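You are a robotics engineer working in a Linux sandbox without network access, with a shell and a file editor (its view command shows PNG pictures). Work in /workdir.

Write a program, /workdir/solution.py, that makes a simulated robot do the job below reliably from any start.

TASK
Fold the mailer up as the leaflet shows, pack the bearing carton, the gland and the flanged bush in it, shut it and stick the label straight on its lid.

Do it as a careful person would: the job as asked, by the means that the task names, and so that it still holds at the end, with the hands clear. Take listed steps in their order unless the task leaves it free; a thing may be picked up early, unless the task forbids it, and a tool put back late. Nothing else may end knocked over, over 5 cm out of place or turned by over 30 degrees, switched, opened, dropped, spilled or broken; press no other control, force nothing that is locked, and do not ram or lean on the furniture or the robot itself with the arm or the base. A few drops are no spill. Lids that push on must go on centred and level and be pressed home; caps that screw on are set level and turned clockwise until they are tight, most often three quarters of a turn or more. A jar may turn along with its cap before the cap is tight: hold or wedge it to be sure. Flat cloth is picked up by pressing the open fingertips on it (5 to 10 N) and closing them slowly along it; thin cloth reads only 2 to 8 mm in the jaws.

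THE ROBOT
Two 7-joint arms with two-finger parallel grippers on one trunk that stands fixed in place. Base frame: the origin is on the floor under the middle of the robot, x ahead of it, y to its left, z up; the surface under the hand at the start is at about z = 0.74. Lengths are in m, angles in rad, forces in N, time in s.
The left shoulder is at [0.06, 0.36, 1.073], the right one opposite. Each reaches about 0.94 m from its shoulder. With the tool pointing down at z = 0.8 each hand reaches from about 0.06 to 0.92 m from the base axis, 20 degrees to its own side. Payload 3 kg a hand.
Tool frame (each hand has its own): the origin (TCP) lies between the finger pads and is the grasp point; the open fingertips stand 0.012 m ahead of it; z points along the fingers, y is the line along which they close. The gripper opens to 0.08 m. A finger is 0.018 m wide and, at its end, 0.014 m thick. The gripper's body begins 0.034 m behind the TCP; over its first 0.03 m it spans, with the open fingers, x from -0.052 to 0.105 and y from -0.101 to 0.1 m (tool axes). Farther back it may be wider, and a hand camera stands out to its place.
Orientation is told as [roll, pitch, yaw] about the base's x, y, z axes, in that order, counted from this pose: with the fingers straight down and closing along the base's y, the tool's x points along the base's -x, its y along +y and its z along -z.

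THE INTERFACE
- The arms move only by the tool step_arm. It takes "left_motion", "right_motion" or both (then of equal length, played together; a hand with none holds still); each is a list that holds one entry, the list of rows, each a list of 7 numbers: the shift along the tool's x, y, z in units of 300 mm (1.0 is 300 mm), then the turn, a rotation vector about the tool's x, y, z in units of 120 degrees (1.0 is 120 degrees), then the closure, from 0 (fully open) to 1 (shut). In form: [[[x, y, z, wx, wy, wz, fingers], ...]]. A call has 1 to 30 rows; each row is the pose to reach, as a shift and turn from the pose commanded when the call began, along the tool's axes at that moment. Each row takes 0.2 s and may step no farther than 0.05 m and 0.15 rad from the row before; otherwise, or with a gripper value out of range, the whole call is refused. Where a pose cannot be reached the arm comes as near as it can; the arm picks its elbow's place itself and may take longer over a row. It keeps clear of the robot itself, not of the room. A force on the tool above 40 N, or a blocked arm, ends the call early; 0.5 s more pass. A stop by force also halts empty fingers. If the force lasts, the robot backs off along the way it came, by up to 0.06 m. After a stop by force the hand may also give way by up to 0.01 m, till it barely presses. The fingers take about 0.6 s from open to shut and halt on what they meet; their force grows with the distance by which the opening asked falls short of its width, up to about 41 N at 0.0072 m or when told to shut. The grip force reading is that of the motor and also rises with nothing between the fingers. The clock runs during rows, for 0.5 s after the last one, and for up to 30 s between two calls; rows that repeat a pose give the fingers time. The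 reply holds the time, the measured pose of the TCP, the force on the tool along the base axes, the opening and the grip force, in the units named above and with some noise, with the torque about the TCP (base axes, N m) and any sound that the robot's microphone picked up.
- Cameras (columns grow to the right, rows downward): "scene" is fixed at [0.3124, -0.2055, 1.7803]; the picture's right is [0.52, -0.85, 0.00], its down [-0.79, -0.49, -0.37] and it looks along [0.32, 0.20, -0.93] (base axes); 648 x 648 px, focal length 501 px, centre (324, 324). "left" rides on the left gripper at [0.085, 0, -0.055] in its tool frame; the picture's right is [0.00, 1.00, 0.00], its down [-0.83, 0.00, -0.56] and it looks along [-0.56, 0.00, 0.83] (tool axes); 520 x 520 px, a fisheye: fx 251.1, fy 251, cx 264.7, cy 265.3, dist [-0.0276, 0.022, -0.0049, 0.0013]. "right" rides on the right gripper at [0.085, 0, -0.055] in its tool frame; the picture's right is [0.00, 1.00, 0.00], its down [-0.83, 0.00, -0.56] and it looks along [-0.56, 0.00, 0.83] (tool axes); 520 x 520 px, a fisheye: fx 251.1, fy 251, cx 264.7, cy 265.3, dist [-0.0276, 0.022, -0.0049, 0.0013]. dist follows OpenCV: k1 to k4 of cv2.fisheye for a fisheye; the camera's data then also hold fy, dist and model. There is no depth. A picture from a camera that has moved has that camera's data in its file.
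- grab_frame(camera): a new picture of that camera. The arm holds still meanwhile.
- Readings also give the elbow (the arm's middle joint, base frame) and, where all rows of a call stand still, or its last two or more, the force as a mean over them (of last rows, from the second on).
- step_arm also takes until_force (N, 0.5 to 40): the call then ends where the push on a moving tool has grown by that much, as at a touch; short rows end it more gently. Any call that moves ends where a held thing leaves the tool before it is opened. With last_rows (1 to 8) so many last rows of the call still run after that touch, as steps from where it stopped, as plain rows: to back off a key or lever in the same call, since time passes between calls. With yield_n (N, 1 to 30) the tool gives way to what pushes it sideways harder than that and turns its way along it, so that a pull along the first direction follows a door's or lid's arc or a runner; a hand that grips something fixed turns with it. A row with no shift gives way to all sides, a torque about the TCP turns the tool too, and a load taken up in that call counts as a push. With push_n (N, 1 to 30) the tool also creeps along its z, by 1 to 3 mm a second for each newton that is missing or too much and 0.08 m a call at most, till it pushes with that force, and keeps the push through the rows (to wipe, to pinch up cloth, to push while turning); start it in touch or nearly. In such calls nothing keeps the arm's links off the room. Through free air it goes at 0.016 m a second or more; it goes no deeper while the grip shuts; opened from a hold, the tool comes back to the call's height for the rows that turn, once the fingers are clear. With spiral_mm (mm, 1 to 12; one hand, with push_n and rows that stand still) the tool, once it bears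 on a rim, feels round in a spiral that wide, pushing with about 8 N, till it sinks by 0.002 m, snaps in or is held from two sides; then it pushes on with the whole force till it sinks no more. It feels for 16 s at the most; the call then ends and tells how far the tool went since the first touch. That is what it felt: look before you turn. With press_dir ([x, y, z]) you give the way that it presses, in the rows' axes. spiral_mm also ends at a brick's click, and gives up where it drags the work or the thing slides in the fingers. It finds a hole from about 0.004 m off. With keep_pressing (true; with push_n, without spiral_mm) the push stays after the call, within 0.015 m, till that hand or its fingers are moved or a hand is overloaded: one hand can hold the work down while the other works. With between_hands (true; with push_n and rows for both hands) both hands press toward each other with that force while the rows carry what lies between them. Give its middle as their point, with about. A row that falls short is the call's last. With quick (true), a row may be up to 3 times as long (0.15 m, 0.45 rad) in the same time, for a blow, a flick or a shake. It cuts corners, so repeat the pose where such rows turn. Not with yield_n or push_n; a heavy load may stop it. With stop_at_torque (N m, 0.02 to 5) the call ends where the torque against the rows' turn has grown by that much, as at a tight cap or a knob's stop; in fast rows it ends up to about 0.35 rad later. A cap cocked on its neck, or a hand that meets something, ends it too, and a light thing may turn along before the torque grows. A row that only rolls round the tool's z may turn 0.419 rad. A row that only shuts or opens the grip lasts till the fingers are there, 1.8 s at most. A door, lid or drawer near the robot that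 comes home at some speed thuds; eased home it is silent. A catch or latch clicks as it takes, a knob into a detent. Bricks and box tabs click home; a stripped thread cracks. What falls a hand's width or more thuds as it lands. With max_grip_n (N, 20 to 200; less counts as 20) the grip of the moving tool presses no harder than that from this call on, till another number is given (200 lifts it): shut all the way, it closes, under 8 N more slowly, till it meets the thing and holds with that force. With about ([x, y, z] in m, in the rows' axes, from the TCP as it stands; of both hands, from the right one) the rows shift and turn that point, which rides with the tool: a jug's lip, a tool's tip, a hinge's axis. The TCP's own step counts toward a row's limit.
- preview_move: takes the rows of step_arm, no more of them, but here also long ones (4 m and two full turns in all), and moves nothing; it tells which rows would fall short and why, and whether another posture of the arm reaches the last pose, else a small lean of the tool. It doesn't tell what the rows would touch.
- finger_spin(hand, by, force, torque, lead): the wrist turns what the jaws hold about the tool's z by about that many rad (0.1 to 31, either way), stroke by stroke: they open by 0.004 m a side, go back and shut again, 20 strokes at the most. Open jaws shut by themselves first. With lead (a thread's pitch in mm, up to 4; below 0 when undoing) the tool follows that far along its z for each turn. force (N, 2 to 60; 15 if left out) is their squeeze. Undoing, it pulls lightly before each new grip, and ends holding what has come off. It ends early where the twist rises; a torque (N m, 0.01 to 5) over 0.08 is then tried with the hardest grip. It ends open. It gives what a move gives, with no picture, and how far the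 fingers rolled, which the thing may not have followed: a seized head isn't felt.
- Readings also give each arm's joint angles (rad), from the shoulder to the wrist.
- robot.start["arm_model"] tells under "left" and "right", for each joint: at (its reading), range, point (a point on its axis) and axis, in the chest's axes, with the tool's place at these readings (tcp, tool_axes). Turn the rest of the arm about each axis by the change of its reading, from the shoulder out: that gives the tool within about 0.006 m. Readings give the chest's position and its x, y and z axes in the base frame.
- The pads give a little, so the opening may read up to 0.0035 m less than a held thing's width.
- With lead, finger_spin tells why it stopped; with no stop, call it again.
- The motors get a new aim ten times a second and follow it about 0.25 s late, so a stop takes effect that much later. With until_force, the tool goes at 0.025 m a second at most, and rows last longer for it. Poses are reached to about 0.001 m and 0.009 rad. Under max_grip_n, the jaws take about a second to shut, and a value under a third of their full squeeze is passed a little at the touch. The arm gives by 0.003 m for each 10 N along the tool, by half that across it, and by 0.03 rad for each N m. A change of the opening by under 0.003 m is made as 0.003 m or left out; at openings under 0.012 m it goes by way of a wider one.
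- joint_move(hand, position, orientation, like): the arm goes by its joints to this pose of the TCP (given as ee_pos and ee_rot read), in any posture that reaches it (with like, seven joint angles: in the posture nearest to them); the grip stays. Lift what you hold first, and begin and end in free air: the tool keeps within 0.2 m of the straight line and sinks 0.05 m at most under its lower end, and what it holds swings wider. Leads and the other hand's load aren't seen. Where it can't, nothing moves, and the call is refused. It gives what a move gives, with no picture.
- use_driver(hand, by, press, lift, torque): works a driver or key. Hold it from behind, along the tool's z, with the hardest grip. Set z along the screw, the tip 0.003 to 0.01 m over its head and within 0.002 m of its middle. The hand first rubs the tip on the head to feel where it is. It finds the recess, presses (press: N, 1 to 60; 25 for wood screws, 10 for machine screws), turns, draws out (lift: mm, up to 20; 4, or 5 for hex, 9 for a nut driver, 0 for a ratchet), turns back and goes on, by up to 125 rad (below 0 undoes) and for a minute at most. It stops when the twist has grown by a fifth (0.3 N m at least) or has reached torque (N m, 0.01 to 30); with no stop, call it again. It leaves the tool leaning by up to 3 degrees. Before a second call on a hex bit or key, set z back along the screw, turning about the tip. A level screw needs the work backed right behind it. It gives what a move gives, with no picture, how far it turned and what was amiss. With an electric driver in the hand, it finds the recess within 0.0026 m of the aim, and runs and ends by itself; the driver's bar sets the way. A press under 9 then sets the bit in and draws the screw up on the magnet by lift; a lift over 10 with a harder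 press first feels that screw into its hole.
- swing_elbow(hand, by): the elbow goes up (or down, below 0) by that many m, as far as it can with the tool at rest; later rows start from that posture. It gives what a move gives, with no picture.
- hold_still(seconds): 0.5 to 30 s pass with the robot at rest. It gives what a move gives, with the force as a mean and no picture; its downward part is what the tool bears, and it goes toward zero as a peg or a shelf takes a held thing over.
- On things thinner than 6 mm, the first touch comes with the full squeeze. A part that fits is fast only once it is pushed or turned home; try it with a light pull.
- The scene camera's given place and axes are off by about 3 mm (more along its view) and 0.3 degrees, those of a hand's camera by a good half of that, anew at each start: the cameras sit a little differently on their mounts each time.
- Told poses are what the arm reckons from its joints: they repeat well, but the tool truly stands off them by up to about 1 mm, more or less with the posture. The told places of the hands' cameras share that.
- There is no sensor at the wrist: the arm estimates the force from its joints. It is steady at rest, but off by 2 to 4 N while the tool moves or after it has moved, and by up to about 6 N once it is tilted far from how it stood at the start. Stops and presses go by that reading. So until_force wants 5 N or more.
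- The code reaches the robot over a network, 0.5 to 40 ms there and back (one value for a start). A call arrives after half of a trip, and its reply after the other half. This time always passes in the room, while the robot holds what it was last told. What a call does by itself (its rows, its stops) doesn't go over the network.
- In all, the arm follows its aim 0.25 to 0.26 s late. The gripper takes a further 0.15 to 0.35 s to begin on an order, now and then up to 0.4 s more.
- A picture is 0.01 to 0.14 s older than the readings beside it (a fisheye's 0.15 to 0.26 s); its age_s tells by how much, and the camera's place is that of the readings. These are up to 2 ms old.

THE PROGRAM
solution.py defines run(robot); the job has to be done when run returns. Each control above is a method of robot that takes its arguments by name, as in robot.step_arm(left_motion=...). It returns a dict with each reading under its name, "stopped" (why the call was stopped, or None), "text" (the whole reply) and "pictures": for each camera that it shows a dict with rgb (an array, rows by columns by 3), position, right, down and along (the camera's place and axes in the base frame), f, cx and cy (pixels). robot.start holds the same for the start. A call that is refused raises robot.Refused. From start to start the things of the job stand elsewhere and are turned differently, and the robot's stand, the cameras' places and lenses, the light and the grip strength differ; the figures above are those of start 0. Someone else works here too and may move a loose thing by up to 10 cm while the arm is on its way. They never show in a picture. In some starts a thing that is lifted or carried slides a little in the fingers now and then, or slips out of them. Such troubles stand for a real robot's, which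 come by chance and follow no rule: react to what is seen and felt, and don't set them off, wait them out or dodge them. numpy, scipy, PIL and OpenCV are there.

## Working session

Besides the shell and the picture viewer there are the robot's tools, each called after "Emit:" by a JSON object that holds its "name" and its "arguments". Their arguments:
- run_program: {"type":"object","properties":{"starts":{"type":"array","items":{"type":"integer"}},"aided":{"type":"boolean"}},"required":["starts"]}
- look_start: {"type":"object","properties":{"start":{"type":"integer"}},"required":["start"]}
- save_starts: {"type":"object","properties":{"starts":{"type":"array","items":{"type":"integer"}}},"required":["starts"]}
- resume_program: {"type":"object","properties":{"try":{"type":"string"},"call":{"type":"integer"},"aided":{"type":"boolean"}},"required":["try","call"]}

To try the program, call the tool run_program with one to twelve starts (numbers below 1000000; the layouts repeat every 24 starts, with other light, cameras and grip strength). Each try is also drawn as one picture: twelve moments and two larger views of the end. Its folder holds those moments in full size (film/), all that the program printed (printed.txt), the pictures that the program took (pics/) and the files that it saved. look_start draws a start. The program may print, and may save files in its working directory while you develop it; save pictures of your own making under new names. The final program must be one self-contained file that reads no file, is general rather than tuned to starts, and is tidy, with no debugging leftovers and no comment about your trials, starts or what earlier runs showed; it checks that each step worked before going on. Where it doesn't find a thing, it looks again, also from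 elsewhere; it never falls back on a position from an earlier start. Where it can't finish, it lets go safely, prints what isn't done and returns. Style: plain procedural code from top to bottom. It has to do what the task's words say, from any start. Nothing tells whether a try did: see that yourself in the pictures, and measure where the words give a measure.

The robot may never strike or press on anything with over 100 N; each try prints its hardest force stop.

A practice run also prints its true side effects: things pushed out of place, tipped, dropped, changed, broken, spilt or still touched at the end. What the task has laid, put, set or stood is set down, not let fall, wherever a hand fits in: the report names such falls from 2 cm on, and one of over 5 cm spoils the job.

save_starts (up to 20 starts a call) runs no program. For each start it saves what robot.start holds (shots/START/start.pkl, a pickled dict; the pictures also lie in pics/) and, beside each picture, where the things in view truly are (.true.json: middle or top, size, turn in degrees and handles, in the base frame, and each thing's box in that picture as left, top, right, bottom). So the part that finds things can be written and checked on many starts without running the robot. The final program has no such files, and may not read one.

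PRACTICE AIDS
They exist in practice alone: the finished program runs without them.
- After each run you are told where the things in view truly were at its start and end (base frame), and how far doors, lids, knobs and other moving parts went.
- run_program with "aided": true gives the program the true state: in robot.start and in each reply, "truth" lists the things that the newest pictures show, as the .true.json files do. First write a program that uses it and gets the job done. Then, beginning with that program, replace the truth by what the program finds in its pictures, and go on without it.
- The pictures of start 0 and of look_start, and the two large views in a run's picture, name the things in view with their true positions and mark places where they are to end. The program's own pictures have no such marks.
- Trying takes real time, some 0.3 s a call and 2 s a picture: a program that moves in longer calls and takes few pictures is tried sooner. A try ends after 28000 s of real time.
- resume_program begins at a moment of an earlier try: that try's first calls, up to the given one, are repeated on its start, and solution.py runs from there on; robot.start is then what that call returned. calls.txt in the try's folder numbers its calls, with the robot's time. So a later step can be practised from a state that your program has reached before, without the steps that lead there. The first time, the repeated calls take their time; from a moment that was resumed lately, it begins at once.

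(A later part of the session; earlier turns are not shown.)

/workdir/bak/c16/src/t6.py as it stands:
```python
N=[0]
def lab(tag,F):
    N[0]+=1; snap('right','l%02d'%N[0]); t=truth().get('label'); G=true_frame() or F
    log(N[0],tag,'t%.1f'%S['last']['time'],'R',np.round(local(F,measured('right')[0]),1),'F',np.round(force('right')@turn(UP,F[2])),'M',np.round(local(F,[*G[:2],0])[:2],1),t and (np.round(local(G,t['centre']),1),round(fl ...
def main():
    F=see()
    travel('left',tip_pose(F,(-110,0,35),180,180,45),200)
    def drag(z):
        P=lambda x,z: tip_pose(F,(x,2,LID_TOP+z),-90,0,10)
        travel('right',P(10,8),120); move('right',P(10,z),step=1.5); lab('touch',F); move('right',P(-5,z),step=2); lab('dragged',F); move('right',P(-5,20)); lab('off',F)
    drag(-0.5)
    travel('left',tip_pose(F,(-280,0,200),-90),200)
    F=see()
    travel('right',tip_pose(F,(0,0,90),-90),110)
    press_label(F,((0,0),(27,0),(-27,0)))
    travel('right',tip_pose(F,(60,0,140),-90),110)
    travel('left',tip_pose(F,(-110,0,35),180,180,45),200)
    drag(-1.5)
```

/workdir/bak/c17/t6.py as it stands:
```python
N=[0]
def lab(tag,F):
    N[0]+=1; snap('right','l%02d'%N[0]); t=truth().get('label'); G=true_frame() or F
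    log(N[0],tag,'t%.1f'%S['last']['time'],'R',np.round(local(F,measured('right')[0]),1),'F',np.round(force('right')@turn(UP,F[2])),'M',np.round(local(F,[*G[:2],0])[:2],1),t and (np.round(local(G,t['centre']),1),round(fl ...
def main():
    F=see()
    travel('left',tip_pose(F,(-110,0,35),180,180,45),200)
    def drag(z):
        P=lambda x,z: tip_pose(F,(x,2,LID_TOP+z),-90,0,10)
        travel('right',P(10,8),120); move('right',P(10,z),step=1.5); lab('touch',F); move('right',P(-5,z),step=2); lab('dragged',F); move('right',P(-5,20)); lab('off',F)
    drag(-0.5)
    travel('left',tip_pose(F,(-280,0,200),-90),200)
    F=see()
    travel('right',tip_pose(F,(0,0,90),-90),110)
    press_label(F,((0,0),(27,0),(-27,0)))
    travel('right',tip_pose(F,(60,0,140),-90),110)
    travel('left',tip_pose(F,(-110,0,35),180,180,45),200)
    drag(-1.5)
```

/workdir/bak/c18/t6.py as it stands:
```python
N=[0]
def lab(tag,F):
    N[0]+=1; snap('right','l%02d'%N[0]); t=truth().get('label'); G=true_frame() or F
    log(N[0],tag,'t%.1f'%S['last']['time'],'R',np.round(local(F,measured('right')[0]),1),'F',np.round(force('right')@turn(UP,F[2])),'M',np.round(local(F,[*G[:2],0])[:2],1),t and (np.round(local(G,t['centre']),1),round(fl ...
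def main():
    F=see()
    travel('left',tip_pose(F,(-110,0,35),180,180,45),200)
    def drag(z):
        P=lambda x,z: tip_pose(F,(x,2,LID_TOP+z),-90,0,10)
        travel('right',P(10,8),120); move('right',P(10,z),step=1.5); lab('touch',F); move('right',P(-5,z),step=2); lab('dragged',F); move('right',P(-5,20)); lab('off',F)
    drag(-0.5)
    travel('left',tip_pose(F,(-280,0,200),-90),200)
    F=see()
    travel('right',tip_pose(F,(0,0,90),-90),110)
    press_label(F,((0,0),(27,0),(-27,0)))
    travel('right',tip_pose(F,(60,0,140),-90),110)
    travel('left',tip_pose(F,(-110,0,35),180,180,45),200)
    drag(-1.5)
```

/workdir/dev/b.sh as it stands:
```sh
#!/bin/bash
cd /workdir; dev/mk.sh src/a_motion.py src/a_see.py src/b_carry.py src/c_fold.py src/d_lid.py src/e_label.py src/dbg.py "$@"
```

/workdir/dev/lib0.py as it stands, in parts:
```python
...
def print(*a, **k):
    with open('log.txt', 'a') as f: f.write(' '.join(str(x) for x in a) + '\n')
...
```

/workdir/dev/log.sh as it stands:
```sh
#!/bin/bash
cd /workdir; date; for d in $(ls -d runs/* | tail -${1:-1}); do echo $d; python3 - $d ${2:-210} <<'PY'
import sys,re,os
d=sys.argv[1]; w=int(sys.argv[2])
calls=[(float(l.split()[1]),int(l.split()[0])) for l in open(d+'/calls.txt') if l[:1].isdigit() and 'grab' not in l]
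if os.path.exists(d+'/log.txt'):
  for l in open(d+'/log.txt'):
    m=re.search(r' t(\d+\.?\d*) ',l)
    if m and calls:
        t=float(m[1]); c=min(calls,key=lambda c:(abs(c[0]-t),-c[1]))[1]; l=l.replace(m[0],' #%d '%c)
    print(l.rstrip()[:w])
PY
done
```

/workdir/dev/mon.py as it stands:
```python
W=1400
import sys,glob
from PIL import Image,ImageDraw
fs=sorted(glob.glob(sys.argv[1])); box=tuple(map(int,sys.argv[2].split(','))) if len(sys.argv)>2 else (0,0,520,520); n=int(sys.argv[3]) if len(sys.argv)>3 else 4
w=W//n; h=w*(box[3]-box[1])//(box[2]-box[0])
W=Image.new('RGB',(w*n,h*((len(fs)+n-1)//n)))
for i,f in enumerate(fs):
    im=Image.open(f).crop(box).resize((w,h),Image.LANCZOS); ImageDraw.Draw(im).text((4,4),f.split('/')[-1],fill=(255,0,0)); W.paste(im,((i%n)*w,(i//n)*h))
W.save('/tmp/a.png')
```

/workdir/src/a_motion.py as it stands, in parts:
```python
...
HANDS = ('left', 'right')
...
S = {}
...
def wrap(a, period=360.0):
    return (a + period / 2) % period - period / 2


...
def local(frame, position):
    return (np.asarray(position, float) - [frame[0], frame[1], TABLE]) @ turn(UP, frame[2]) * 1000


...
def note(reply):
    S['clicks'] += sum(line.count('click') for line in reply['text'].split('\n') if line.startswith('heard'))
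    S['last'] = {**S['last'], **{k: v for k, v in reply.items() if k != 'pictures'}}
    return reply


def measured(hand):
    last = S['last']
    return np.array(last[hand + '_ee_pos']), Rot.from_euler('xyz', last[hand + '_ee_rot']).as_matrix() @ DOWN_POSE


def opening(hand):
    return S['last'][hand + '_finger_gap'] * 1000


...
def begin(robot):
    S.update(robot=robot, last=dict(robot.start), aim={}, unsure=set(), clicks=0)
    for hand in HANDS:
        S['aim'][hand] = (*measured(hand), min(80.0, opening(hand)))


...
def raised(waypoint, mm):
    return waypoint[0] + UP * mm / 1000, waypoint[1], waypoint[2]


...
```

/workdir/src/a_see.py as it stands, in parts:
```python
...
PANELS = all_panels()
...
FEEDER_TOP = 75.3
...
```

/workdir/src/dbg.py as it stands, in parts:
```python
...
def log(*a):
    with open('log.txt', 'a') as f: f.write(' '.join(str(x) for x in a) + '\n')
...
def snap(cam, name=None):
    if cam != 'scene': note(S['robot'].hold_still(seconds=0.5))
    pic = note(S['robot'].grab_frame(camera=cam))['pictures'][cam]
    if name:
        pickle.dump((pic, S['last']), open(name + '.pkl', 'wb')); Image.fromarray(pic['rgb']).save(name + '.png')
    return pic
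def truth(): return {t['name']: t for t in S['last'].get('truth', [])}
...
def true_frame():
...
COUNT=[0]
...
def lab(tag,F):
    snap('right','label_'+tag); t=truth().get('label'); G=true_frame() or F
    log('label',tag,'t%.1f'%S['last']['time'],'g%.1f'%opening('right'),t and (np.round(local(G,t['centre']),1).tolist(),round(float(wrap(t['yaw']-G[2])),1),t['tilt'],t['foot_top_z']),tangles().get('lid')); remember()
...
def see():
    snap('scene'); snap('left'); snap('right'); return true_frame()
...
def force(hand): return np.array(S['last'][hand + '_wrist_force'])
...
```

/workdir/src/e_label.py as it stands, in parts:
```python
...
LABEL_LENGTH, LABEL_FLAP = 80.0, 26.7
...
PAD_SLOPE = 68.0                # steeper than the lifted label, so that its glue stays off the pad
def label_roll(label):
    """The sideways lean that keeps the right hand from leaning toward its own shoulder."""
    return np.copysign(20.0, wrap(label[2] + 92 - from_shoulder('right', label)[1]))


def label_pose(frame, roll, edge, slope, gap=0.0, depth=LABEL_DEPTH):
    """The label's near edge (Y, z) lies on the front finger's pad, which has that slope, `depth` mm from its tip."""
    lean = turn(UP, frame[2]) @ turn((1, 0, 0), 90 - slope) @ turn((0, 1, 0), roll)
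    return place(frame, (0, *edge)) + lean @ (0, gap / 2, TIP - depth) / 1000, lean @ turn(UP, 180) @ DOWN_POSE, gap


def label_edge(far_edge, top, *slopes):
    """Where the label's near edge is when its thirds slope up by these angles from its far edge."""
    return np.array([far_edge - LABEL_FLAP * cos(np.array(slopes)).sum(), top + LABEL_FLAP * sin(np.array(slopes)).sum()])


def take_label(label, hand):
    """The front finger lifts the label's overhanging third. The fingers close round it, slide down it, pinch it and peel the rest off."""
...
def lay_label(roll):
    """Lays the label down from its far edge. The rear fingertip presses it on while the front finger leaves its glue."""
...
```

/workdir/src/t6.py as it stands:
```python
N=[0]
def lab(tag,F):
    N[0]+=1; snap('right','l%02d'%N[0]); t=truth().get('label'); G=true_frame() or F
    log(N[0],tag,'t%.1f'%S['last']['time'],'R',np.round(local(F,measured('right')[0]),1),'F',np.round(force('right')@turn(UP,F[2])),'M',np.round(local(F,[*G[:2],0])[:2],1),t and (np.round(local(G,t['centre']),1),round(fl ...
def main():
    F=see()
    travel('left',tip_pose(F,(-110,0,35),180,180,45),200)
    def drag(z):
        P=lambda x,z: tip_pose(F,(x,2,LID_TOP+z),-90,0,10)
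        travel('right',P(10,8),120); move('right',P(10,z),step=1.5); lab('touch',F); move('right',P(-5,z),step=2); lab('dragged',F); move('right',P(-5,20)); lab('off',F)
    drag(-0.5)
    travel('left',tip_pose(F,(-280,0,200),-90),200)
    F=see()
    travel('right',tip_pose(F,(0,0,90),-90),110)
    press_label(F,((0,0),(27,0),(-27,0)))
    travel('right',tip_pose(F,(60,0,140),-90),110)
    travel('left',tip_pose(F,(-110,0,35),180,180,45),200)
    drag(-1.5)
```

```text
truly, parts that move: mailer back wall turns from 90 (shut) to 0 (open) degrees: -0 at the start, -0 to 91.2 on the way, 90.8 at the end; mailer right back ear turns from 90 (shut) to 0 (open) degrees: 0 at the start, 0 to 172 on the way, 89.5 at the end; mailer left inner wall turns from 90 (shut) to 0 (open) degrees: 0 at the start, 0 to 110.9 on the way, 90.4 at the end; mailer right outer wall turns from 90 (shut) to 0 (open) degrees: -0 at the start, -0 to 90.4 on the way, 89.6 at the end; mailer lid turns from 90 (shut) to 0 (open) degrees: -0 at the start, -2.2 to 91.5 on the way, 91.5 at the end; mailer right lid wing turns from 90 (shut) to 0 (open) degrees: 0 at the start, 0 to 172 on the way, 103.2 at the end; mailer right wall top turns from 90 (shut) to 0 (open) degrees: 0 at the start, 0 to 98.9 on the way, 88.3 at the end; mailer left wall top turns from 90 (shut) to 0 (open) degrees: 0 at the start, 0 to 99.3 on the way, 89 at the end
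The mailer is folded, packed, shut and labelled.

start 260: the program ran to its end; ended at 718 s after 405 calls; force stops 0; side effects: none; picture: runs/166_start260/film.png
truly, at the start (base frame, m): mailer middle [0.426, 0.038, 0.741], turned -83.0 degrees; bearing carton middle [0.613, 0.299, 0.748], turned -71.0 degrees; mailer inside top [0.43, 0.038, 0.743], turned -83.0 degrees; gland middle [0.432, 0.329, 0.748], turned 111.0 degrees; flanged bush middle [0.533, 0.237, 0.749], turned 59.0 degrees; label middle [0.569, -0.331, 0.815], turned -104.0 degrees; mailer right back ear middle [0.531, -0.071, 0.741], turned to 0.0 degrees (shut 90.0, open 0.0); mailer right outer wall middle [0.442, -0.092, 0.741], turned to -0.0 degrees (shut 90.0, open 0.0); mailer right wall top middle [0.447, -0.128, 0.741], turned to 0.0 degrees (shut 90.0, open 0.0); mailer right inner wall middle [0.451, -0.163, 0.741], turned to 0.0 degrees (shut 90.0, open 0.0); mailer back wall middle [0.517, 0.049, 0.741], turned to -0.0 degrees (shut 90.0, open 0.0); mailer right front ear middle [0.352, -0.094, 0.741], turned to -0.0 degrees (shut 90.0, open 0.0); mailer right lid wing middle [0.62, -0.05, 0.741], turned to 0.0 degrees (shut 90.0, open 0.0); mailer front wall middle [0.336, 0.027, 0.741], turned to 0.0 degrees (shut 90.0, open 0.0); mailer lid middle [0.606, 0.06, 0.741], turned to -0.0 degrees (shut 90.0, open 0.0); mailer left inner wall middle [0.402, 0.238, 0.741], turned to 0.0 degrees (shut 90.0, open 0.0)
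truly, at the end (base frame, m): label middle [0.487, 0.112, 0.806], turned -82.0 degrees; label feeder middle [0.611, -0.342, 0.777], turned -104.0 degrees; mailer left wall top middle [0.481, 0.211, 0.807], turned to 89.5 degrees (shut 90.0, open 0.0); mailer left outer wall middle [0.481, 0.214, 0.774], turned to 89.6 degrees (shut 90.0, open 0.0); mailer left inner wall middle [0.481, 0.207, 0.775], turned to 89.9 degrees (shut 90.0, open 0.0); mailer left lid wing middle [0.482, 0.201, 0.78], turned to 92.8 degrees (shut 90.0, open 0.0); mailer lid middle [0.486, 0.116, 0.804], turned to 91.5 degrees (shut 90.0, open 0.0); mailer back wall middle [0.544, 0.118, 0.774], turned to 90.8 degrees (shut 90.0, open 0.0); mailer tuck flap middle [0.429, 0.113, 0.773], turned to 88.1 degrees (shut 90.0, open 0.0); mailer front wall middle [0.426, 0.113, 0.774], turned to 89.4 degrees (shut 90.0, open 0.0); mailer right wall top middle [0.49, 0.02, 0.807], turned to 89.2 degrees (shut 90.0, open 0.0)
truly, parts that move: mailer right back ear turns from 90 (shut) to 0 (open) degrees: 0 at the start, 0 to 172 on the way, 89.5 at the end; mailer right outer wall turns from 90 (shut) to 0 (open) degrees: -0 at the start, -0 to 90.4 on the way, 89.6 at the end; mailer right wall top turns from 90 (shut) to 0 (open) degrees: 0 at the start, 0 to 99.1 on the way, 89.2 at the end; mailer right inner wall turns from 90 (shut) to 0 (open) degrees: 0 at the start, 0 to 109 on the way, 90.2 at the end; mailer back wall turns from 90 (shut) to 0 (open) degrees: -0 at the start, -0 to 91.2 on the way, 90.8 at the end; mailer right front ear turns from 90 (shut) to 0 (open) degrees: -0 at the start, -12.6 to 171.9 on the way, 89.5 at the end; mailer right lid wing turns from 90 (shut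) to 0 (open) degrees: 0 at the start, 0 to 172 on the way, 103.2 at the end; mailer front wall turns from 90 (shut) to 0 (open) degrees: 0 at the start, 0 to 141.2 on the way, 89.4 at the end
The mailer is folded, packed, shut and labelled.

start 261: the program ran to its end; ended at 753 s after 411 calls; force stops 0; side effects: none; picture: runs/166_start261/film.png
truly, at the start (base frame, m): mailer middle [0.511, -0.079, 0.741], turned 135.0 degrees; bearing carton middle [0.694, 0.255, 0.748], turned 66.0 degrees; mailer inside top [0.509, -0.082, 0.743], turned 135.0 degrees; gland middle [0.548, 0.243, 0.748], turned 74.0 degrees; flanged bush middle [0.426, 0.223, 0.749], turned 25.0 degrees; label middle [0.586, -0.44, 0.815], turned -93.0 degrees; mailer left outer wall middle [0.604, -0.172, 0.741], turned to -0.0 degrees (shut 90.0, open 0.0); mailer left wall top middle [0.63, -0.197, 0.741], turned to 0.0 degrees (shut 90.0, open 0.0); mailer left back ear middle [0.534, -0.229, 0.741], turned to 0.0 degrees (shut 90.0, open 0.0); mailer right front ear middle [0.489, 0.07, 0.741], turned to -0.0 degrees (shut 90.0, open 0.0); mailer left inner wall middle [0.655, -0.222, 0.741], turned to 0.0 degrees (shut 90.0, open 0.0); mailer left front ear middle [0.661, -0.101, 0.741], turned to -0.0 degrees (shut 90.0, open 0.0); mailer back wall middle [0.447, -0.144, 0.741], turned to -0.0 degrees (shut 90.0, open 0.0); mailer left lid wing middle [0.462, -0.287, 0.741], turned to 0.0 degrees (shut 90.0, open 0.0); mailer front wall middle [0.576, -0.015, 0.741], turned to 0.0 degrees (shut 90.0, open 0.0); mailer right inner wall middle [0.368, 0.063, 0.741], turned to 0.0 degrees (shut 90.0, open 0.0)
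truly, at the end (base frame, m): label middle [0.489, 0.087, 0.806], turned -90.0 degrees; label feeder middle [0.629, -0.442, 0.777], turned -93.0 degrees; mailer left wall top middle [0.488, 0.186, 0.807], turned to 87.9 degrees (shut 90.0, open 0.0); mailer left outer wall middle [0.488, 0.189, 0.774], turned to 89.6 degrees (shut 90.0, open 0.0); mailer left inner wall middle [0.488, 0.182, 0.775], turned to 91.5 degrees (shut 90.0, open 0.0); mailer left lid wing middle [0.489, 0.177, 0.78], turned to 90.8 degrees (shut 90.0, open 0.0); mailer lid middle [0.489, 0.09, 0.804], turned to 91.5 degrees (shut 90.0, open 0.0); mailer front wall middle [0.429, 0.09, 0.774], turned to 89.4 degrees (shut 90.0, open 0.0); mailer tuck flap middle [0.432, 0.09, 0.773], turned to 88.1 degrees (shut 90.0, open 0.0); mailer back wall middle [0.547, 0.091, 0.774], turned to 90.8 degrees (shut 90.0, open 0.0)
truly, parts that move: mailer left outer wall turns from 90 (shut) to 0 (open) degrees: -0 at the start, -0 to 90.4 on the way, 89.6 at the end; mailer left wall top turns from 90 (shut) to 0 (open) degrees: 0 at the start, 0 to 98.9 on the way, 87.9 at the end; mailer left back ear turns from 90 (shut) to 0 (open) degrees: 0 at the start, 0 to 172 on the way, 89.5 at the end; mailer right front ear turns from 90 (shut) to 0 (open) degrees: -0 at the start, -13.4 to 171.7 on the way, 89.5 at the end; mailer left inner wall turns from 90 (shut) to 0 (open) degrees: 0 at the start, 0 to 110.7 on the way, 91.5 at the end; mailer left front ear turns from 90 (shut) to 0 (open) degrees: -0 at the start, -1 to 168.5 on the way, 89.5 at the end; mailer back wall turns from 90 (shut) to 0 (open) degrees: -0 at the start, -0 to 91.2 on the way, 90.8 at the end; mailer left lid wing turns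 from 90 (shut) to 0 (open) degrees: 0 at the start, 0 to 172 on the way, 90.8 at the end
The mailer is folded, packed, shut and labelled.
```

```bash
cd /workdir; ls runs/166_start257/pics | tail -14 | tr '\n' ' '; tail -32 runs/166_start257/calls.txt | tr '\n' ';'; ls runs/166_start260/pics | tail -12 | tr '\n' ' '; python3 - <<'EOF'
from PIL import Image
import glob
a=sorted(glob.glob('runs/166_start257/pics/*right.png'))[-4:]+sorted(glob.glob('runs/166_start260/pics/*right.png'))[-5:-2]+sorted(glob.glob('runs/166_start260/pics/*right.png'))[-1:]
print(a)
o=Image.new('RGB',(520*4,1040))
for i,p in enumerate(a): o.paste(Image.open(p),(520*(i%4),520*(i//4)))
o.save('/tmp/a.png')
EOF
grep -n "def fit_label" -B12 -A62 src/a_see.py | cut -c1-200; grep -n "def see_label" -A40 src/a_see.py | cut -c1-200
```

```text
418_left.json 418_left.png 419_right.json 419_right.png 423_right.json 423_right.png 435_right.json 435_right.png 442_right.json 442_right.png 445_right.json 445_right.png 448_right.json 448_right.png 369 647.4 s hold_still;370 647.4 s grab_frame;371 647.4 s grab_frame;372 650.5 s step_arm;373 653.2 s step_arm;374 654.2 s hold_still;375 654.2 s grab_frame;376 657.8 s step_arm;377 659.5 s step_arm;378 661.2 s step_arm;379 662.7 s step_arm;380 666.2 s step_arm;381 667.9 s step_arm;382 669.6 s step_arm;383 672.1 s step_arm;384 672.9 s step_arm;385 673.9 s hold_still;386 673.9 s grab_frame;387 677.5 s step_arm;388 678.6 s step_arm;389 681.5 s step_arm;390 682.8 s step_arm;391 684.5 s step_arm;392 685.5 s hold_still;393 685.5 s grab_frame;394 687.5 s step_arm;395 688.5 s hold_still;396 688.5 s grab_frame;397 691.4 s step_arm;398 692.4 s hold_still;399 692.4 s grab_frame;400 695.4 s step_arm;416_right.json 416_right.png 420_right.json 420_right.png 432_right.json 432_right.png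 436_right.json 436_right.png 452_right.json 452_right.png 454_right.json 454_right.png ['runs/166_start257/pics/435_right.png', 'runs/166_start257/pics/442_right.png', 'runs/166_start257/pics/445_right.png', 'runs/166_start257/pics/448_right.png', 'runs/166_start260/pics/420_right.png', 'runs/166_start260/pics/432_right.png', 'runs/166_start260/pics/436_right.png', 'runs/166_start260/pics/454_right.png']
275-    if not corners:
276-        return score[peak], (*middle[:2], 0.0)
277-    headings, radii = np.arange(0, 360, 5), np.linspace(0.9, 1.1, 5) * (30 if corners == 4 else 19.5)
278-    around = middle + (radii[:, None, None] * np.array([heading(a) for a in headings]) + UP * PART_HEIGHT[name]) / 1000
279-    wave = -sample(np.maximum(picture['yellow'], -0.14), project(picture, around)).sum(axis=0) @ np.exp(1j * corners * np.radians(headings))
280-    return score[peak], (*middle[:2], np.angle(wave, deg=True) / corners + (45 if corners == 4 else 0))
281-
282-
283-def share_of(pictures, colour, frame, points):
284-    return max(sample(picture[colour], project(picture, place(frame, points)[None])).mean() for picture in pictures)
285-
286-
287:def fit_label(pictures, frame, top, reaches):
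288-    """How well the label shows (about 1) near a frame at a height, and its own frame."""
289-    edges = [edge_image(picture['light'], picture['white'], ~picture['white']) for picture in pictures]
290-    frame = tuple(fit_edges(edges, lambda values: [[project(picture, place(values, LABEL_OUTLINE + UP * top))] for picture in pictures],
291-                            np.array(frame), np.array([0.01, 0.01, 5]), reaches))
292-    return share_of(pictures, 'white', frame, 0.88 * LABEL_OUTLINE + UP * top), frame
293-
294-
295-def find_label(pictures, around, reach, feeder=True):
296-    """How well the label shows at the feeder's height (about 1), and its frame. With `feeder`, that has to lie toward its Y."""
297-    label = np.vstack([LABEL_OUTLINE[::2] * share for share in (0.88, 0.4)]) + UP * FEEDER_TOP
298-    beside = np.array([(x, y, FEEDER_TOP) for x in range(-51, 52, 17) for y in range(0, 91, 15) if abs(x) > 40 or y > 50])
299-
300-    def votes(picture, candidates):
301-        return sum(weight * sample(picture[colour] * 1.0 - picture['wood'], pixels).sum(axis=1)
302-                   for colour, weight, pixels in zip(('white', 'dark'), (1, feeder), np.split(candidates, [len(label)], axis=1)))
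303-    frame = best_frame(pictures, np.vstack([label, beside]), votes, around, reach, 60, 0.009)
304-    score, frame = fit_label(pictures, frame, FEEDER_TOP, (5, 4, 3, 2, 2))
305-    return min(score, share_of(pictures, 'dark', frame, beside)) if feeder else score, frame
306-
307-
308-# ---------------------------------------------------------------- looking
309-
310-BASE = (0.0, 0.0, 0.0)
311-GOOD_FIT = 0.02
312-
313-
314-def look_pose(frame, hand, shift=(0, 0, 0)):
315-    """The hand high beside the mailer, with its camera over the front wall."""
316-    return tip_pose(frame, np.add((SIDE[hand] * 180, -25, 220), shift), -90, gap=80)
317-
318-
319-def rest_pose(hand):
320-    return tip_pose(BASE, (480, -SIDE[hand] * 430, 230), 180, gap=80)
321-
322-
323-def reset_posture(hand, posture=WORKING):
324-    """The arm's posture drifts as it works. This sets it anew, far to the side, and brings the hand back beside the mailer."""
325-    aside = tip_pose(BASE, (630, -SIDE[hand] * 500, 280), 180, gap=80)
326-    travel(hand, aside, 280)
327-    go_by_joints(hand, aside, posture)
328-    travel(hand, look_pose(S['frame'], hand), 230)
329-
330-
331-def attempt(step, frame, hand):
332-    """Does a step with one hand. If that is stopped, the hand backs off and the other one takes its place again."""
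333-    hold = S['aim'][OTHER[hand]]
334-    try:
335-        step(frame, hand)
336-    except Trouble as trouble:
337-        print('Backing off, as %s.' % trouble); log('ATTEMPT', step.__name__, trouble)
338-        back_off(hand)
339-        play({OTHER[hand]: [hold]}, 12, 3)
340-        if 'out of reach' in str(trouble):
341-            reset_posture(hand)
342-
343-
344-def square_to_robot(frame):
345-    return max(0.44, frame[0]), frame[1], -90.0
346-
347-
348-def apart(a, b):
349-    """By how many mm two frames differ, at 150 mm from their middle."""
396:def see_label(pictures, around, reach):
397-    for spot in (None, (520, -400, 290), (680, -400, 290)):
398-        if spot:
399-            travel('right', tip_pose(BASE, spot, 180, gap=80), 290)
400-            pictures, around, reach = take_pictures('right'), FEEDER_SIDE, 0.24
401-        score, frame = find_label(pictures, around, reach); vet_label(pictures, score, frame)
402-        if score > 0.8:
403-            S['label'] = frame
404-            return frame
405-    raise Trouble('the label was not found')
406-
407-
408-def survey():
409-    """Looks the table over from both sides and from above the blank."""
410-    for _ in range(3):
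411-        S.update(mount={hand: np.zeros(6) for hand in HANDS}, folds={}, angles={}, parts={})
412-        travel_both({hand: tip_pose(BASE, (490, -SIDE[hand] * 380, 320), -90 * SIDE[hand], 90 * SIDE[hand], 12, gap=80) for hand in HANDS}, 330)
413-        pictures = take_pictures(*HANDS)
414-        frame = search_mailer(pictures, {}, (0.5, -0.05, 0), 0.24, 180)
415-        travel_both({hand: look_pose(square_to_robot(frame), hand) for hand in HANDS}, 230)
416-        pictures += take_pictures(*HANDS)
417-        S['frame'] = fit_cameras(pictures, search_mailer(pictures, {}, frame, 0.05, 180)); vet(pictures, S['frame'], {}, [{}], [0])
418-        if max(misfit(pictures[:2], S['frame'], {}), misfit(pictures[2:], S['frame'], {})) < GOOD_FIT:
419-            break
420-    else:
421-        raise Trouble('the flat mailer was not found')
422-    S['edge'], S['room'] = map_table(pictures, S['frame'], see_label(pictures[1::2], FEEDER_SIDE, 0.24))
423-    for name in PART_HEIGHT:
424-        see_part(name, pictures[::2])
```

View /tmp/a.png

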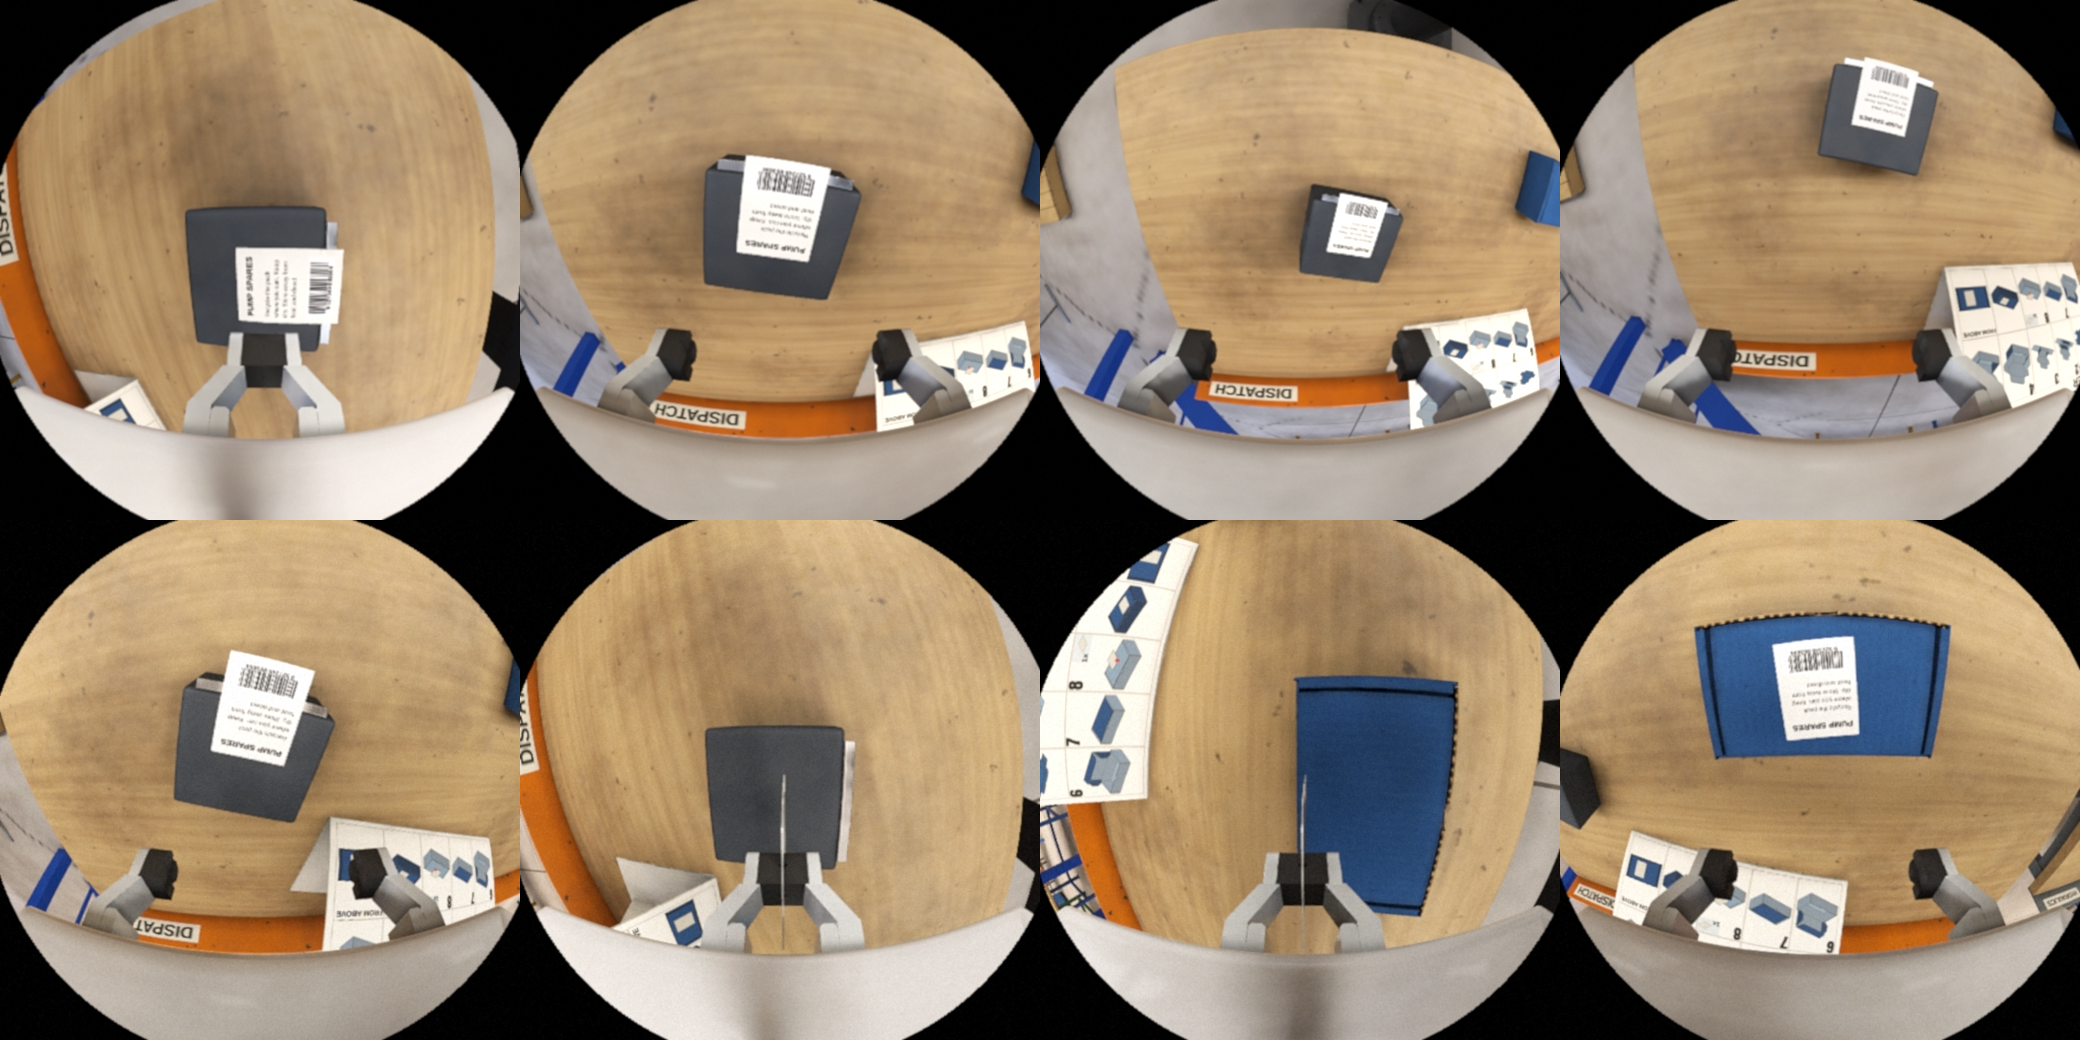

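```bash
cd /workdir && tail -36 runs/166_start260/calls.txt | tr '\n' ';'; cat > src/t5.py <<'EOF'
SHOW=('none',)
from scipy.optimize import least_squares
def lb(tag,F=None):
    F=F or S['frame']; snap('scene'); snap('right','lb%02d_%s'%(COUNT[0],tag)); COUNT[0]+=1; t=truth().get('label')
    log('lb',tag,'t%.1f'%S['last']['time'],'g%.1f'%opening('right'),'R',np.round(local(F,measured('right')[0]),1),'F',force('right'),t and (np.round(local(F,t['centre']),1).tolist(),round(float(wrap(t['yaw']-F[2])),1),t['tilt'],t['foot_top_z']))
def setup(robot):
    begin(robot); S.update(mount={h:np.zeros(6) for h in HANDS},parts={}); G=see(); t=truth()['label']; T=(*t['centre'][:2],t['yaw']); log(t)
    roll=label_roll(T)
    def res(f):
        p,R,_=raised(label_pose(f, roll, label_edge(LABEL_LENGTH / 2 - 14, FEEDER_TOP, 0, 0, 0), PAD_SLOPE, 76, 15),30); q,Q=measured('right')
        return np.r_[(p-q)*1000, np.degrees(Rot.from_matrix(R.T@Q).as_rotvec())]
    home=tuple(least_squares(res,T).x); log('home',home,'true',T,'res',np.round(res(home),2),'roll',roll,'box',G)
    S['label']=home; S['frame']=G
    S['folds']={**{n:90 for n in PANELS if n!='floor'},'left wing':95,'right wing':95}; S['angles']=dict(S['folds'])
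    return home
def run(robot):
    home=setup(robot)
    take_label(home,'right'); lb('taken',home)
    if truth().get('label',{}).get('centre',[0,0,1])[2]>0.83:
        lay_label(label_roll(home)); lab('laid',S['frame'])
EOF
grep -n "^PANELS\|^FEEDER\|^LABEL_OUTLINE" -A1 src/a_see.py | cut -c1-200; sed -n 112,135p src/a_see.py | cut -c1-180; dev/b.sh src/t5.py
```

```text
370 650.3 s hold_still;371 650.3 s grab_frame;372 654.0 s step_arm;373 655.7 s step_arm;374 657.5 s step_arm;375 659.0 s step_arm;376 662.6 s step_arm;377 664.3 s step_arm;378 665.9 s step_arm;379 668.4 s step_arm;380 669.3 s step_arm;381 670.3 s hold_still;382 670.4 s grab_frame;383 673.0 s step_arm;384 675.1 s step_arm;385 676.1 s hold_still;386 676.2 s grab_frame;387 677.5 s step_arm;388 682.3 s step_arm;389 684.4 s step_arm;390 687.2 s step_arm;391 689.4 s step_arm;392 693.5 s step_arm;393 695.9 s step_arm;394 698.4 s step_arm;395 701.4 s step_arm;396 703.9 s step_arm;397 706.5 s step_arm;398 709.4 s step_arm;399 711.4 s step_arm;400 712.4 s hold_still;401 712.4 s grab_frame;402 713.7 s hold_still;403 713.7 s grab_frame;404 716.3 s step_arm;405 718.5 s step_arm;145:PANELS = all_panels()
146-OUTLINE = np.vstack([rim for *_, rim in PANELS.values()])[::4]
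--
215:FEEDER_TOP = 75.3
216:FEEDER_SIDE = (0.57, -0.42, -90.0)      # the middle of the table's right half
217:FEEDER_OUTLINE = dense([(-60, -17), (-30, -42), (30, -42), (60, -17), (60, 101), (-60, 101)], 200)
218:LABEL_OUTLINE = dense([(-30, -40), (30, -40), (30, 40), (-30, 40)], 4)
219-
MIDDLE_PANELS = {
    'floor': (None, [(-98.3, -59), (98.3, -59), (98.3, 59), (-98.3, 59)]),
    'front wall': ('floor', [(95, -59), (-95, -59), (-95, -123.5), (-11, -123.5), (-7, -114), (7, -114), (11, -123.5), (95, -123.5)]),
    'back wall': ('floor', [(-95, 59), (95, 59), (95, 124.1), (-95, 124.1)]),
    'lid': ('back wall', [(-87, 124.1), (87, 124.1), (87, 238.7), (-87, 238.7)]),
    'tuck': ('lid', [(-82.5, 238.7), (82.5, 238.7), (82.5, 279), (77, 291.5), (64, 297), (-64, 297), (-77, 291.5), (-82.5, 279)])}
SIDE_PANELS = {
    'front ear': ('front wall', [(94.9, -61), (94.9, -120), (125, -120), (149.5, -106), (149.5, -61)]),
    'back ear': ('back wall', [(94.9, 120), (94.9, 61), (149.5, 61), (149.5, 106), (125, 120)]),
    'outer wall': ('floor', [(98.3, 59.5), (98.3, -59.5), (163.3, -59.5), (163.3, 59.5)]),
    'wall top': ('outer wall', [(163.3, 55.5), (163.3, -55.5), (170, -55.5), (170, 55.5)]),
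    'inner wall': ('wall top', [(170, 55.5), (170, -55.5), (232.5, -52.5), (232.5, 52.5)]),
    'wing': ('lid', [(87, 232), (87, 127), (105, 133), (120, 146), (142, 175), (142, 211.5)])}


def dense(polygon, spacing):
    corners = np.asarray(polygon, float)
    rim = np.vstack([np.linspace(a, b, max(1, int(np.ceil(np.linalg.norm(b - a) / spacing))), endpoint=False)
                     for a, b in zip(corners, np.roll(corners, -1, axis=0))])
    return np.column_stack([rim, np.zeros(len(rim))])


def all_panels():
    """For each panel: the one that it hangs on, a point of its crease, the crease's direction and the panel's rim."""
```

Emit:
{"name": "resume_program", "arguments": {"try": "166_start257", "call": 376, "aided": true}}

```text
start 257: the program ran to its end; ended at 706 s after 52 calls; force stops 0; side effects: none; picture: runs/167_start257/film.png
truly, at the start (base frame, m): mailer middle [0.562, 0.043, 0.741], turned 65.0 degrees; bearing carton middle [0.637, 0.348, 0.748], turned -13.0 degrees; mailer inside top [0.558, 0.045, 0.743], turned 65.0 degrees; gland middle [0.537, 0.324, 0.748], turned 132.0 degrees; flanged bush middle [0.425, 0.409, 0.749], turned -149.0 degrees; label middle [0.55, -0.332, 0.815], turned -100.0 degrees; mailer left outer wall middle [0.506, -0.075, 0.741], turned to -0.0 degrees (shut 90.0, open 0.0); mailer left wall top middle [0.49, -0.107, 0.741], turned to 0.0 degrees (shut 90.0, open 0.0); mailer left back ear middle [0.428, -0.028, 0.741], turned to 0.0 degrees (shut 90.0, open 0.0); mailer left inner wall middle [0.475, -0.139, 0.741], turned to 0.0 degrees (shut 90.0, open 0.0); mailer left front ear middle [0.591, -0.105, 0.741], turned to -0.0 degrees (shut 90.0, open 0.0); mailer back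 wall middle [0.479, 0.083, 0.741], turned to -0.0 degrees (shut 90.0, open 0.0); mailer left lid wing middle [0.35, 0.021, 0.741], turned to 0.0 degrees (shut 90.0, open 0.0); mailer front wall middle [0.644, 0.004, 0.741], turned to 0.0 degrees (shut 90.0, open 0.0); mailer lid middle [0.398, 0.121, 0.741], turned to -0.0 degrees (shut 90.0, open 0.0); mailer right lid wing middle [0.445, 0.222, 0.741], turned to 0.0 degrees (shut 90.0, open 0.0)
truly, at the end (base frame, m): label middle [0.485, 0.106, 0.806], turned -86.0 degrees; mailer lid middle [0.489, 0.11, 0.804], turned to 91.1 degrees (shut 90.0, open 0.0); mailer front wall middle [0.43, 0.11, 0.774], turned to 89.2 degrees (shut 90.0, open 0.0); mailer tuck flap middle [0.433, 0.11, 0.773], turned to 88.5 degrees (shut 90.0, open 0.0); mailer right wall top middle [0.488, 0.014, 0.807], turned to 88.2 degrees (shut 90.0, open 0.0); mailer right lid wing middle [0.489, 0.028, 0.781], turned to 103.2 degrees (shut 90.0, open 0.0); mailer left wall top middle [0.49, 0.205, 0.807], turned to 89.5 degrees (shut 90.0, open 0.0); mailer right inner wall middle [0.488, 0.018, 0.775], turned to 91.1 degrees (shut 90.0, open 0.0); mailer back wall middle [0.547, 0.109, 0.774], turned to 91.2 degrees (shut 90.0, open 0.0); mailer left lid wing middle [0.491, 0.196, 0.78], turned to 90.7 degrees (shut 90.0, open 0.0); mailer right outer wall middle [0.488, 0.011, 0.774], turned to 89.6 degrees (shut 90.0, open 0.0); mailer left inner wall middle [0.49, 0.201, 0.775], turned to 89.8 degrees (shut 90.0, open 0.0); mailer left outer wall middle [0.49, 0.208, 0.774], turned to 89.6 degrees (shut 90.0, open 0.0)
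truly, parts that move: mailer left outer wall turns from 90 (shut) to 0 (open) degrees: -0 at the start, -0 to 90.4 on the way, 89.6 at the end; mailer left wall top turns from 90 (shut) to 0 (open) degrees: 0 at the start, 0 to 98.1 on the way, 89.5 at the end; mailer left back ear turns from 90 (shut) to 0 (open) degrees: 0 at the start, 0 to 172 on the way, 89.5 at the end; mailer left inner wall turns from 90 (shut) to 0 (open) degrees: 0 at the start, 0 to 106.8 on the way, 89.8 at the end; mailer left front ear turns from 90 (shut) to 0 (open) degrees: -0 at the start, -0.9 to 169.3 on the way, 89.5 at the end; mailer back wall turns from 90 (shut) to 0 (open) degrees: -0 at the start, -0.1 to 91.2 on the way, 91.2 at the end; mailer left lid wing turns from 90 (shut) to 0 (open) degrees: 0 at the start, 0 to 172 on the way, 90.7 at the end; mailer front wall turns from 90 (shut) to 0 (open) degrees: 0 at the start, 0 to 141.5 on the way, 89.2 at the end
```

Emit:
{"name": "resume_program", "arguments": {"try": "166_start260", "call": 372, "aided": true}}

```text
start 260: the program ran to its end; ended at 707 s after 52 calls; force stops 0; side effects: none; picture: runs/168_start260/film.png
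truly, at the start (base frame, m): mailer middle [0.426, 0.038, 0.741], turned -83.0 degrees; bearing carton middle [0.613, 0.299, 0.748], turned -71.0 degrees; mailer inside top [0.43, 0.038, 0.743], turned -83.0 degrees; gland middle [0.432, 0.329, 0.748], turned 111.0 degrees; flanged bush middle [0.533, 0.237, 0.749], turned 59.0 degrees; label middle [0.569, -0.331, 0.815], turned -104.0 degrees; mailer right back ear middle [0.531, -0.071, 0.741], turned to 0.0 degrees (shut 90.0, open 0.0); mailer right outer wall middle [0.442, -0.092, 0.741], turned to -0.0 degrees (shut 90.0, open 0.0); mailer right wall top middle [0.447, -0.128, 0.741], turned to 0.0 degrees (shut 90.0, open 0.0); mailer right inner wall middle [0.451, -0.163, 0.741], turned to 0.0 degrees (shut 90.0, open 0.0); mailer back wall middle [0.517, 0.049, 0.741], turned to -0.0 degrees (shut 90.0, open 0.0); mailer right front ear middle [0.352, -0.094, 0.741], turned to -0.0 degrees (shut 90.0, open 0.0); mailer right lid wing middle [0.62, -0.05, 0.741], turned to 0.0 degrees (shut 90.0, open 0.0); mailer front wall middle [0.336, 0.027, 0.741], turned to 0.0 degrees (shut 90.0, open 0.0); mailer lid middle [0.606, 0.06, 0.741], turned to -0.0 degrees (shut 90.0, open 0.0); mailer left inner wall middle [0.402, 0.238, 0.741], turned to 0.0 degrees (shut 90.0, open 0.0)
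truly, at the end (base frame, m): label middle [0.487, 0.113, 0.807], turned -87.0 degrees; mailer lid middle [0.484, 0.116, 0.804], turned to 91.1 degrees (shut 90.0, open 0.0); mailer front wall middle [0.424, 0.113, 0.774], turned to 89.2 degrees (shut 90.0, open 0.0); mailer tuck flap middle [0.427, 0.113, 0.773], turned to 88.5 degrees (shut 90.0, open 0.0); mailer right wall top middle [0.488, 0.021, 0.807], turned to 89.2 degrees (shut 90.0, open 0.0); mailer left wall top middle [0.479, 0.211, 0.807], turned to 89.5 degrees (shut 90.0, open 0.0); mailer right lid wing middle [0.488, 0.035, 0.781], turned to 103.2 degrees (shut 90.0, open 0.0); mailer back wall middle [0.542, 0.119, 0.774], turned to 91.2 degrees (shut 90.0, open 0.0); mailer left lid wing middle [0.48, 0.202, 0.78], turned to 92.8 degrees (shut 90.0, open 0.0); mailer right inner wall middle [0.487, 0.025, 0.775], turned to 90.2 degrees (shut 90.0, open 0.0); mailer right outer wall middle [0.488, 0.017, 0.774], turned to 89.6 degrees (shut 90.0, open 0.0); mailer left inner wall middle [0.479, 0.207, 0.775], turned to 89.9 degrees (shut 90.0, open 0.0); mailer left outer wall middle [0.479, 0.214, 0.774], turned to 89.6 degrees (shut 90.0, open 0.0); leaflet middle [0.875, -0.052, 0.873], turned -103.0 degrees
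truly, parts that move: mailer right back ear turns from 90 (shut) to 0 (open) degrees: 0 at the start, 0 to 172 on the way, 89.5 at the end; mailer right outer wall turns from 90 (shut) to 0 (open) degrees: -0 at the start, -0 to 90.4 on the way, 89.6 at the end; mailer right wall top turns from 90 (shut) to 0 (open) degrees: 0 at the start, 0 to 99.1 on the way, 89.2 at the end; mailer right inner wall turns from 90 (shut) to 0 (open) degrees: 0 at the start, 0 to 109 on the way, 90.2 at the end; mailer back wall turns from 90 (shut) to 0 (open) degrees: -0 at the start, -0 to 91.2 on the way, 91.2 at the end; mailer right front ear turns from 90 (shut) to 0 (open) degrees: -0 at the start, -12.6 to 171.9 on the way, 89.5 at the end; mailer right lid wing turns from 90 (shut) to 0 (open) degrees: 0 at the start, 0 to 172 on the way, 103.2 at the end; mailer front wall turns from 90 (shut) to 0 (open) degrees: 0 at the start, 0 to 141.2 on the way, 89.2 at the end
```

```bash
cd /workdir && dev/log.sh 2 260
```

```text
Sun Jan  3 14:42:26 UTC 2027
runs/167_start257
{'name': 'label', 'centre': [0.55, -0.332, 0.815], 'size': [0.06, 0.08, 0.0], 'yaw': -100.0, 'tilt': 0, 'foot_top_z': [0.815, 0.816]}
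home (np.float64(0.552307150079679), np.float64(-0.3307772070194268), np.float64(-100.30676888566344)) true (0.55, -0.332, -100.0) res [ 0.    0.    0.72 -0.26 -0.12 -0.04] roll -20.0 box (np.float64(0.4845845364848294), np.float64(0.10807703038209202), np.flo
lb lifted #387 g75.9 R [  0.4   5.8 111.2] F [-1.2 -0.6 -0.1] ([1.5, 4.0, 87.0], 0.3, 0, [0.815, 0.838])
lb near #391 g15.8 R [  0.6 -21.8 100.3] F [-0.2 -0.5 -0.6] ([1.5, 4.0, 87.0], 0.3, 0, [0.815, 0.839])
lb nearer #395 g15.8 R [  3.4 -16.   95.3] F [-1.  -1.   0.3] ([1.3, 5.0, 91.0], 0.3, 19, [0.815, 0.848])
lb pinched #399 g0.4 R [  3.4 -16.   95.3] F [-1.2 -0.6  0.1] ([1.4, 10.1, 91.0], 0.3, 11, [0.815, 0.848])
lb taken #404 g0.4 R [  3.   21.9 177.7] F [-1.1 -1.  -0.2] ([1.7, 25.4, 150.0], 0.3, 83, [0.85, 0.93])
v06 r #408 fit 1 err(0.4 -1.7 -0.2) moved 0.1 lw=95/91 rw=95/103
lb a_down #413 g0.4 R [ 4.3 -5.5 91.4] F [-0.8 -1.7  2.6] ([1.4, 14.2, 85.0], 1.1, 24, [0.807, 0.843])
lb b_press #417 g0.4 R [ 3.1 -5.8 85.4] F [-3.2 -4.7 12.4] ([0.4, 14.2, 81.0], 1.1, 11, [0.806, 0.837])
lb c_open #421 g44.2 R [  3.  -23.7  92.8] F [ 3.2 -2.4  9.5] ([1.6, 3.2, 66.0], 5.1, 2, [0.805, 0.808])
lb d_off #425 g44.0 R [  4.3 -25.3 139.6] F [-1.3 -2.4  2.6] ([1.7, 2.2, 66.0], 5.1, 2, [0.805, 0.808])
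label laid #427 g44.0 ([3.6, -4.0, 66.0], 4.6, 2, [0.805, 0.808]) 91.1
runs/168_start260
{'name': 'label', 'centre': [0.569, -0.331, 0.815], 'size': [0.06, 0.08, 0.0], 'yaw': -104.0, 'tilt': 0, 'foot_top_z': [0.815, 0.816]}
home (np.float64(0.5704246624242811), np.float64(-0.3288420953404573), np.float64(-104.09419135631889)) true (0.569, -0.331, -104.0) res [ 0.    0.    0.42  0.05 -0.19  0.1 ] roll -20.0 box (np.float64(0.4815523570670032), np.float64(0.11538977887248052), np.f
lb lifted #383 g75.9 R [  0.5   6.  110.5] F [-1.1 -1.2 -0.6] ([3.2, 4.5, 86.0], 0.1, 0, [0.815, 0.838])
lb near #387 g16.1 R [ -0.5 -21.8  98.9] F [-1.  -0.6  2. ] ([3.2, 4.5, 87.0], 0.1, 0, [0.815, 0.838])
lb nearer #391 g16.1 R [  2.8 -15.8  94.5] F [-1.1 -1.1 -0.2] ([2.4, 7.4, 88.0], 0.1, 0, [0.815, 0.841])
lb pinched #395 g0.4 R [  2.5 -15.8  93.5] F [-1.5 -1.2  0.3] ([2.4, 11.5, 89.0], 0.1, 1, [0.815, 0.842])
lb taken #400 g0.4 R [  2.7  22.6 176.3] F [-0.5 -1.2 -0.8] ([2.7, 27.0, 146.0], 0.1, 83, [0.846, 0.925])
v06 r #404 fit 1 err(0.9 -0.3 0.0) moved 0.0 rw=95/103
lb a_down #409 g0.4 R [ 2.8 -2.3 91.2] F [0.5 0.4 1.6] ([2.1, 16.6, 83.0], -0.2, 16, [0.807, 0.84])
lb b_press #413 g0.4 R [ 2.4 -2.4 84.1] F [-1.2 -2.6  7.4] ([2.1, 16.6, 79.0], -0.2, 1, [0.806, 0.832])
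lb c_open #417 g43.8 R [  1.7 -20.6  93.2] F [4.8 0.2 7.1] ([1.7, 5.6, 67.0], 0.8, 2, [0.805, 0.808])
lb d_off #421 g43.8 R [  2.9 -23.2 140.2] F [-2.  -1.9  0.8] ([1.7, 5.6, 67.0], 0.8, 2, [0.805, 0.808])
label laid #423 g43.8 ([3.1, 3.5, 67.0], 0.3, 2, [0.805, 0.808]) 91.1
```

```bash
cd /workdir && sed -e "s/snap('right','lb%02d_%s'%(COUNT\[0\],tag))/quick('lb%02d_%s'%(COUNT[0],tag))/" src/t5.py > src/t6.py && cat >> src/t6.py <<'EOF'
def quick(name):
    Image.fromarray(note(S['robot'].grab_frame(camera='right'))['pictures']['right']['rgb']).save(name+'.png')
def see():
    for c in ('scene','left','right'): note(S['robot'].grab_frame(camera=c))
    return true_frame()
EOF
dev/b.sh src/t6.py; python3 dev/mon.py 'runs/167_start257/lb0[0-7]*.png' 110,200,410,470 4
```

```text
(no output)
```

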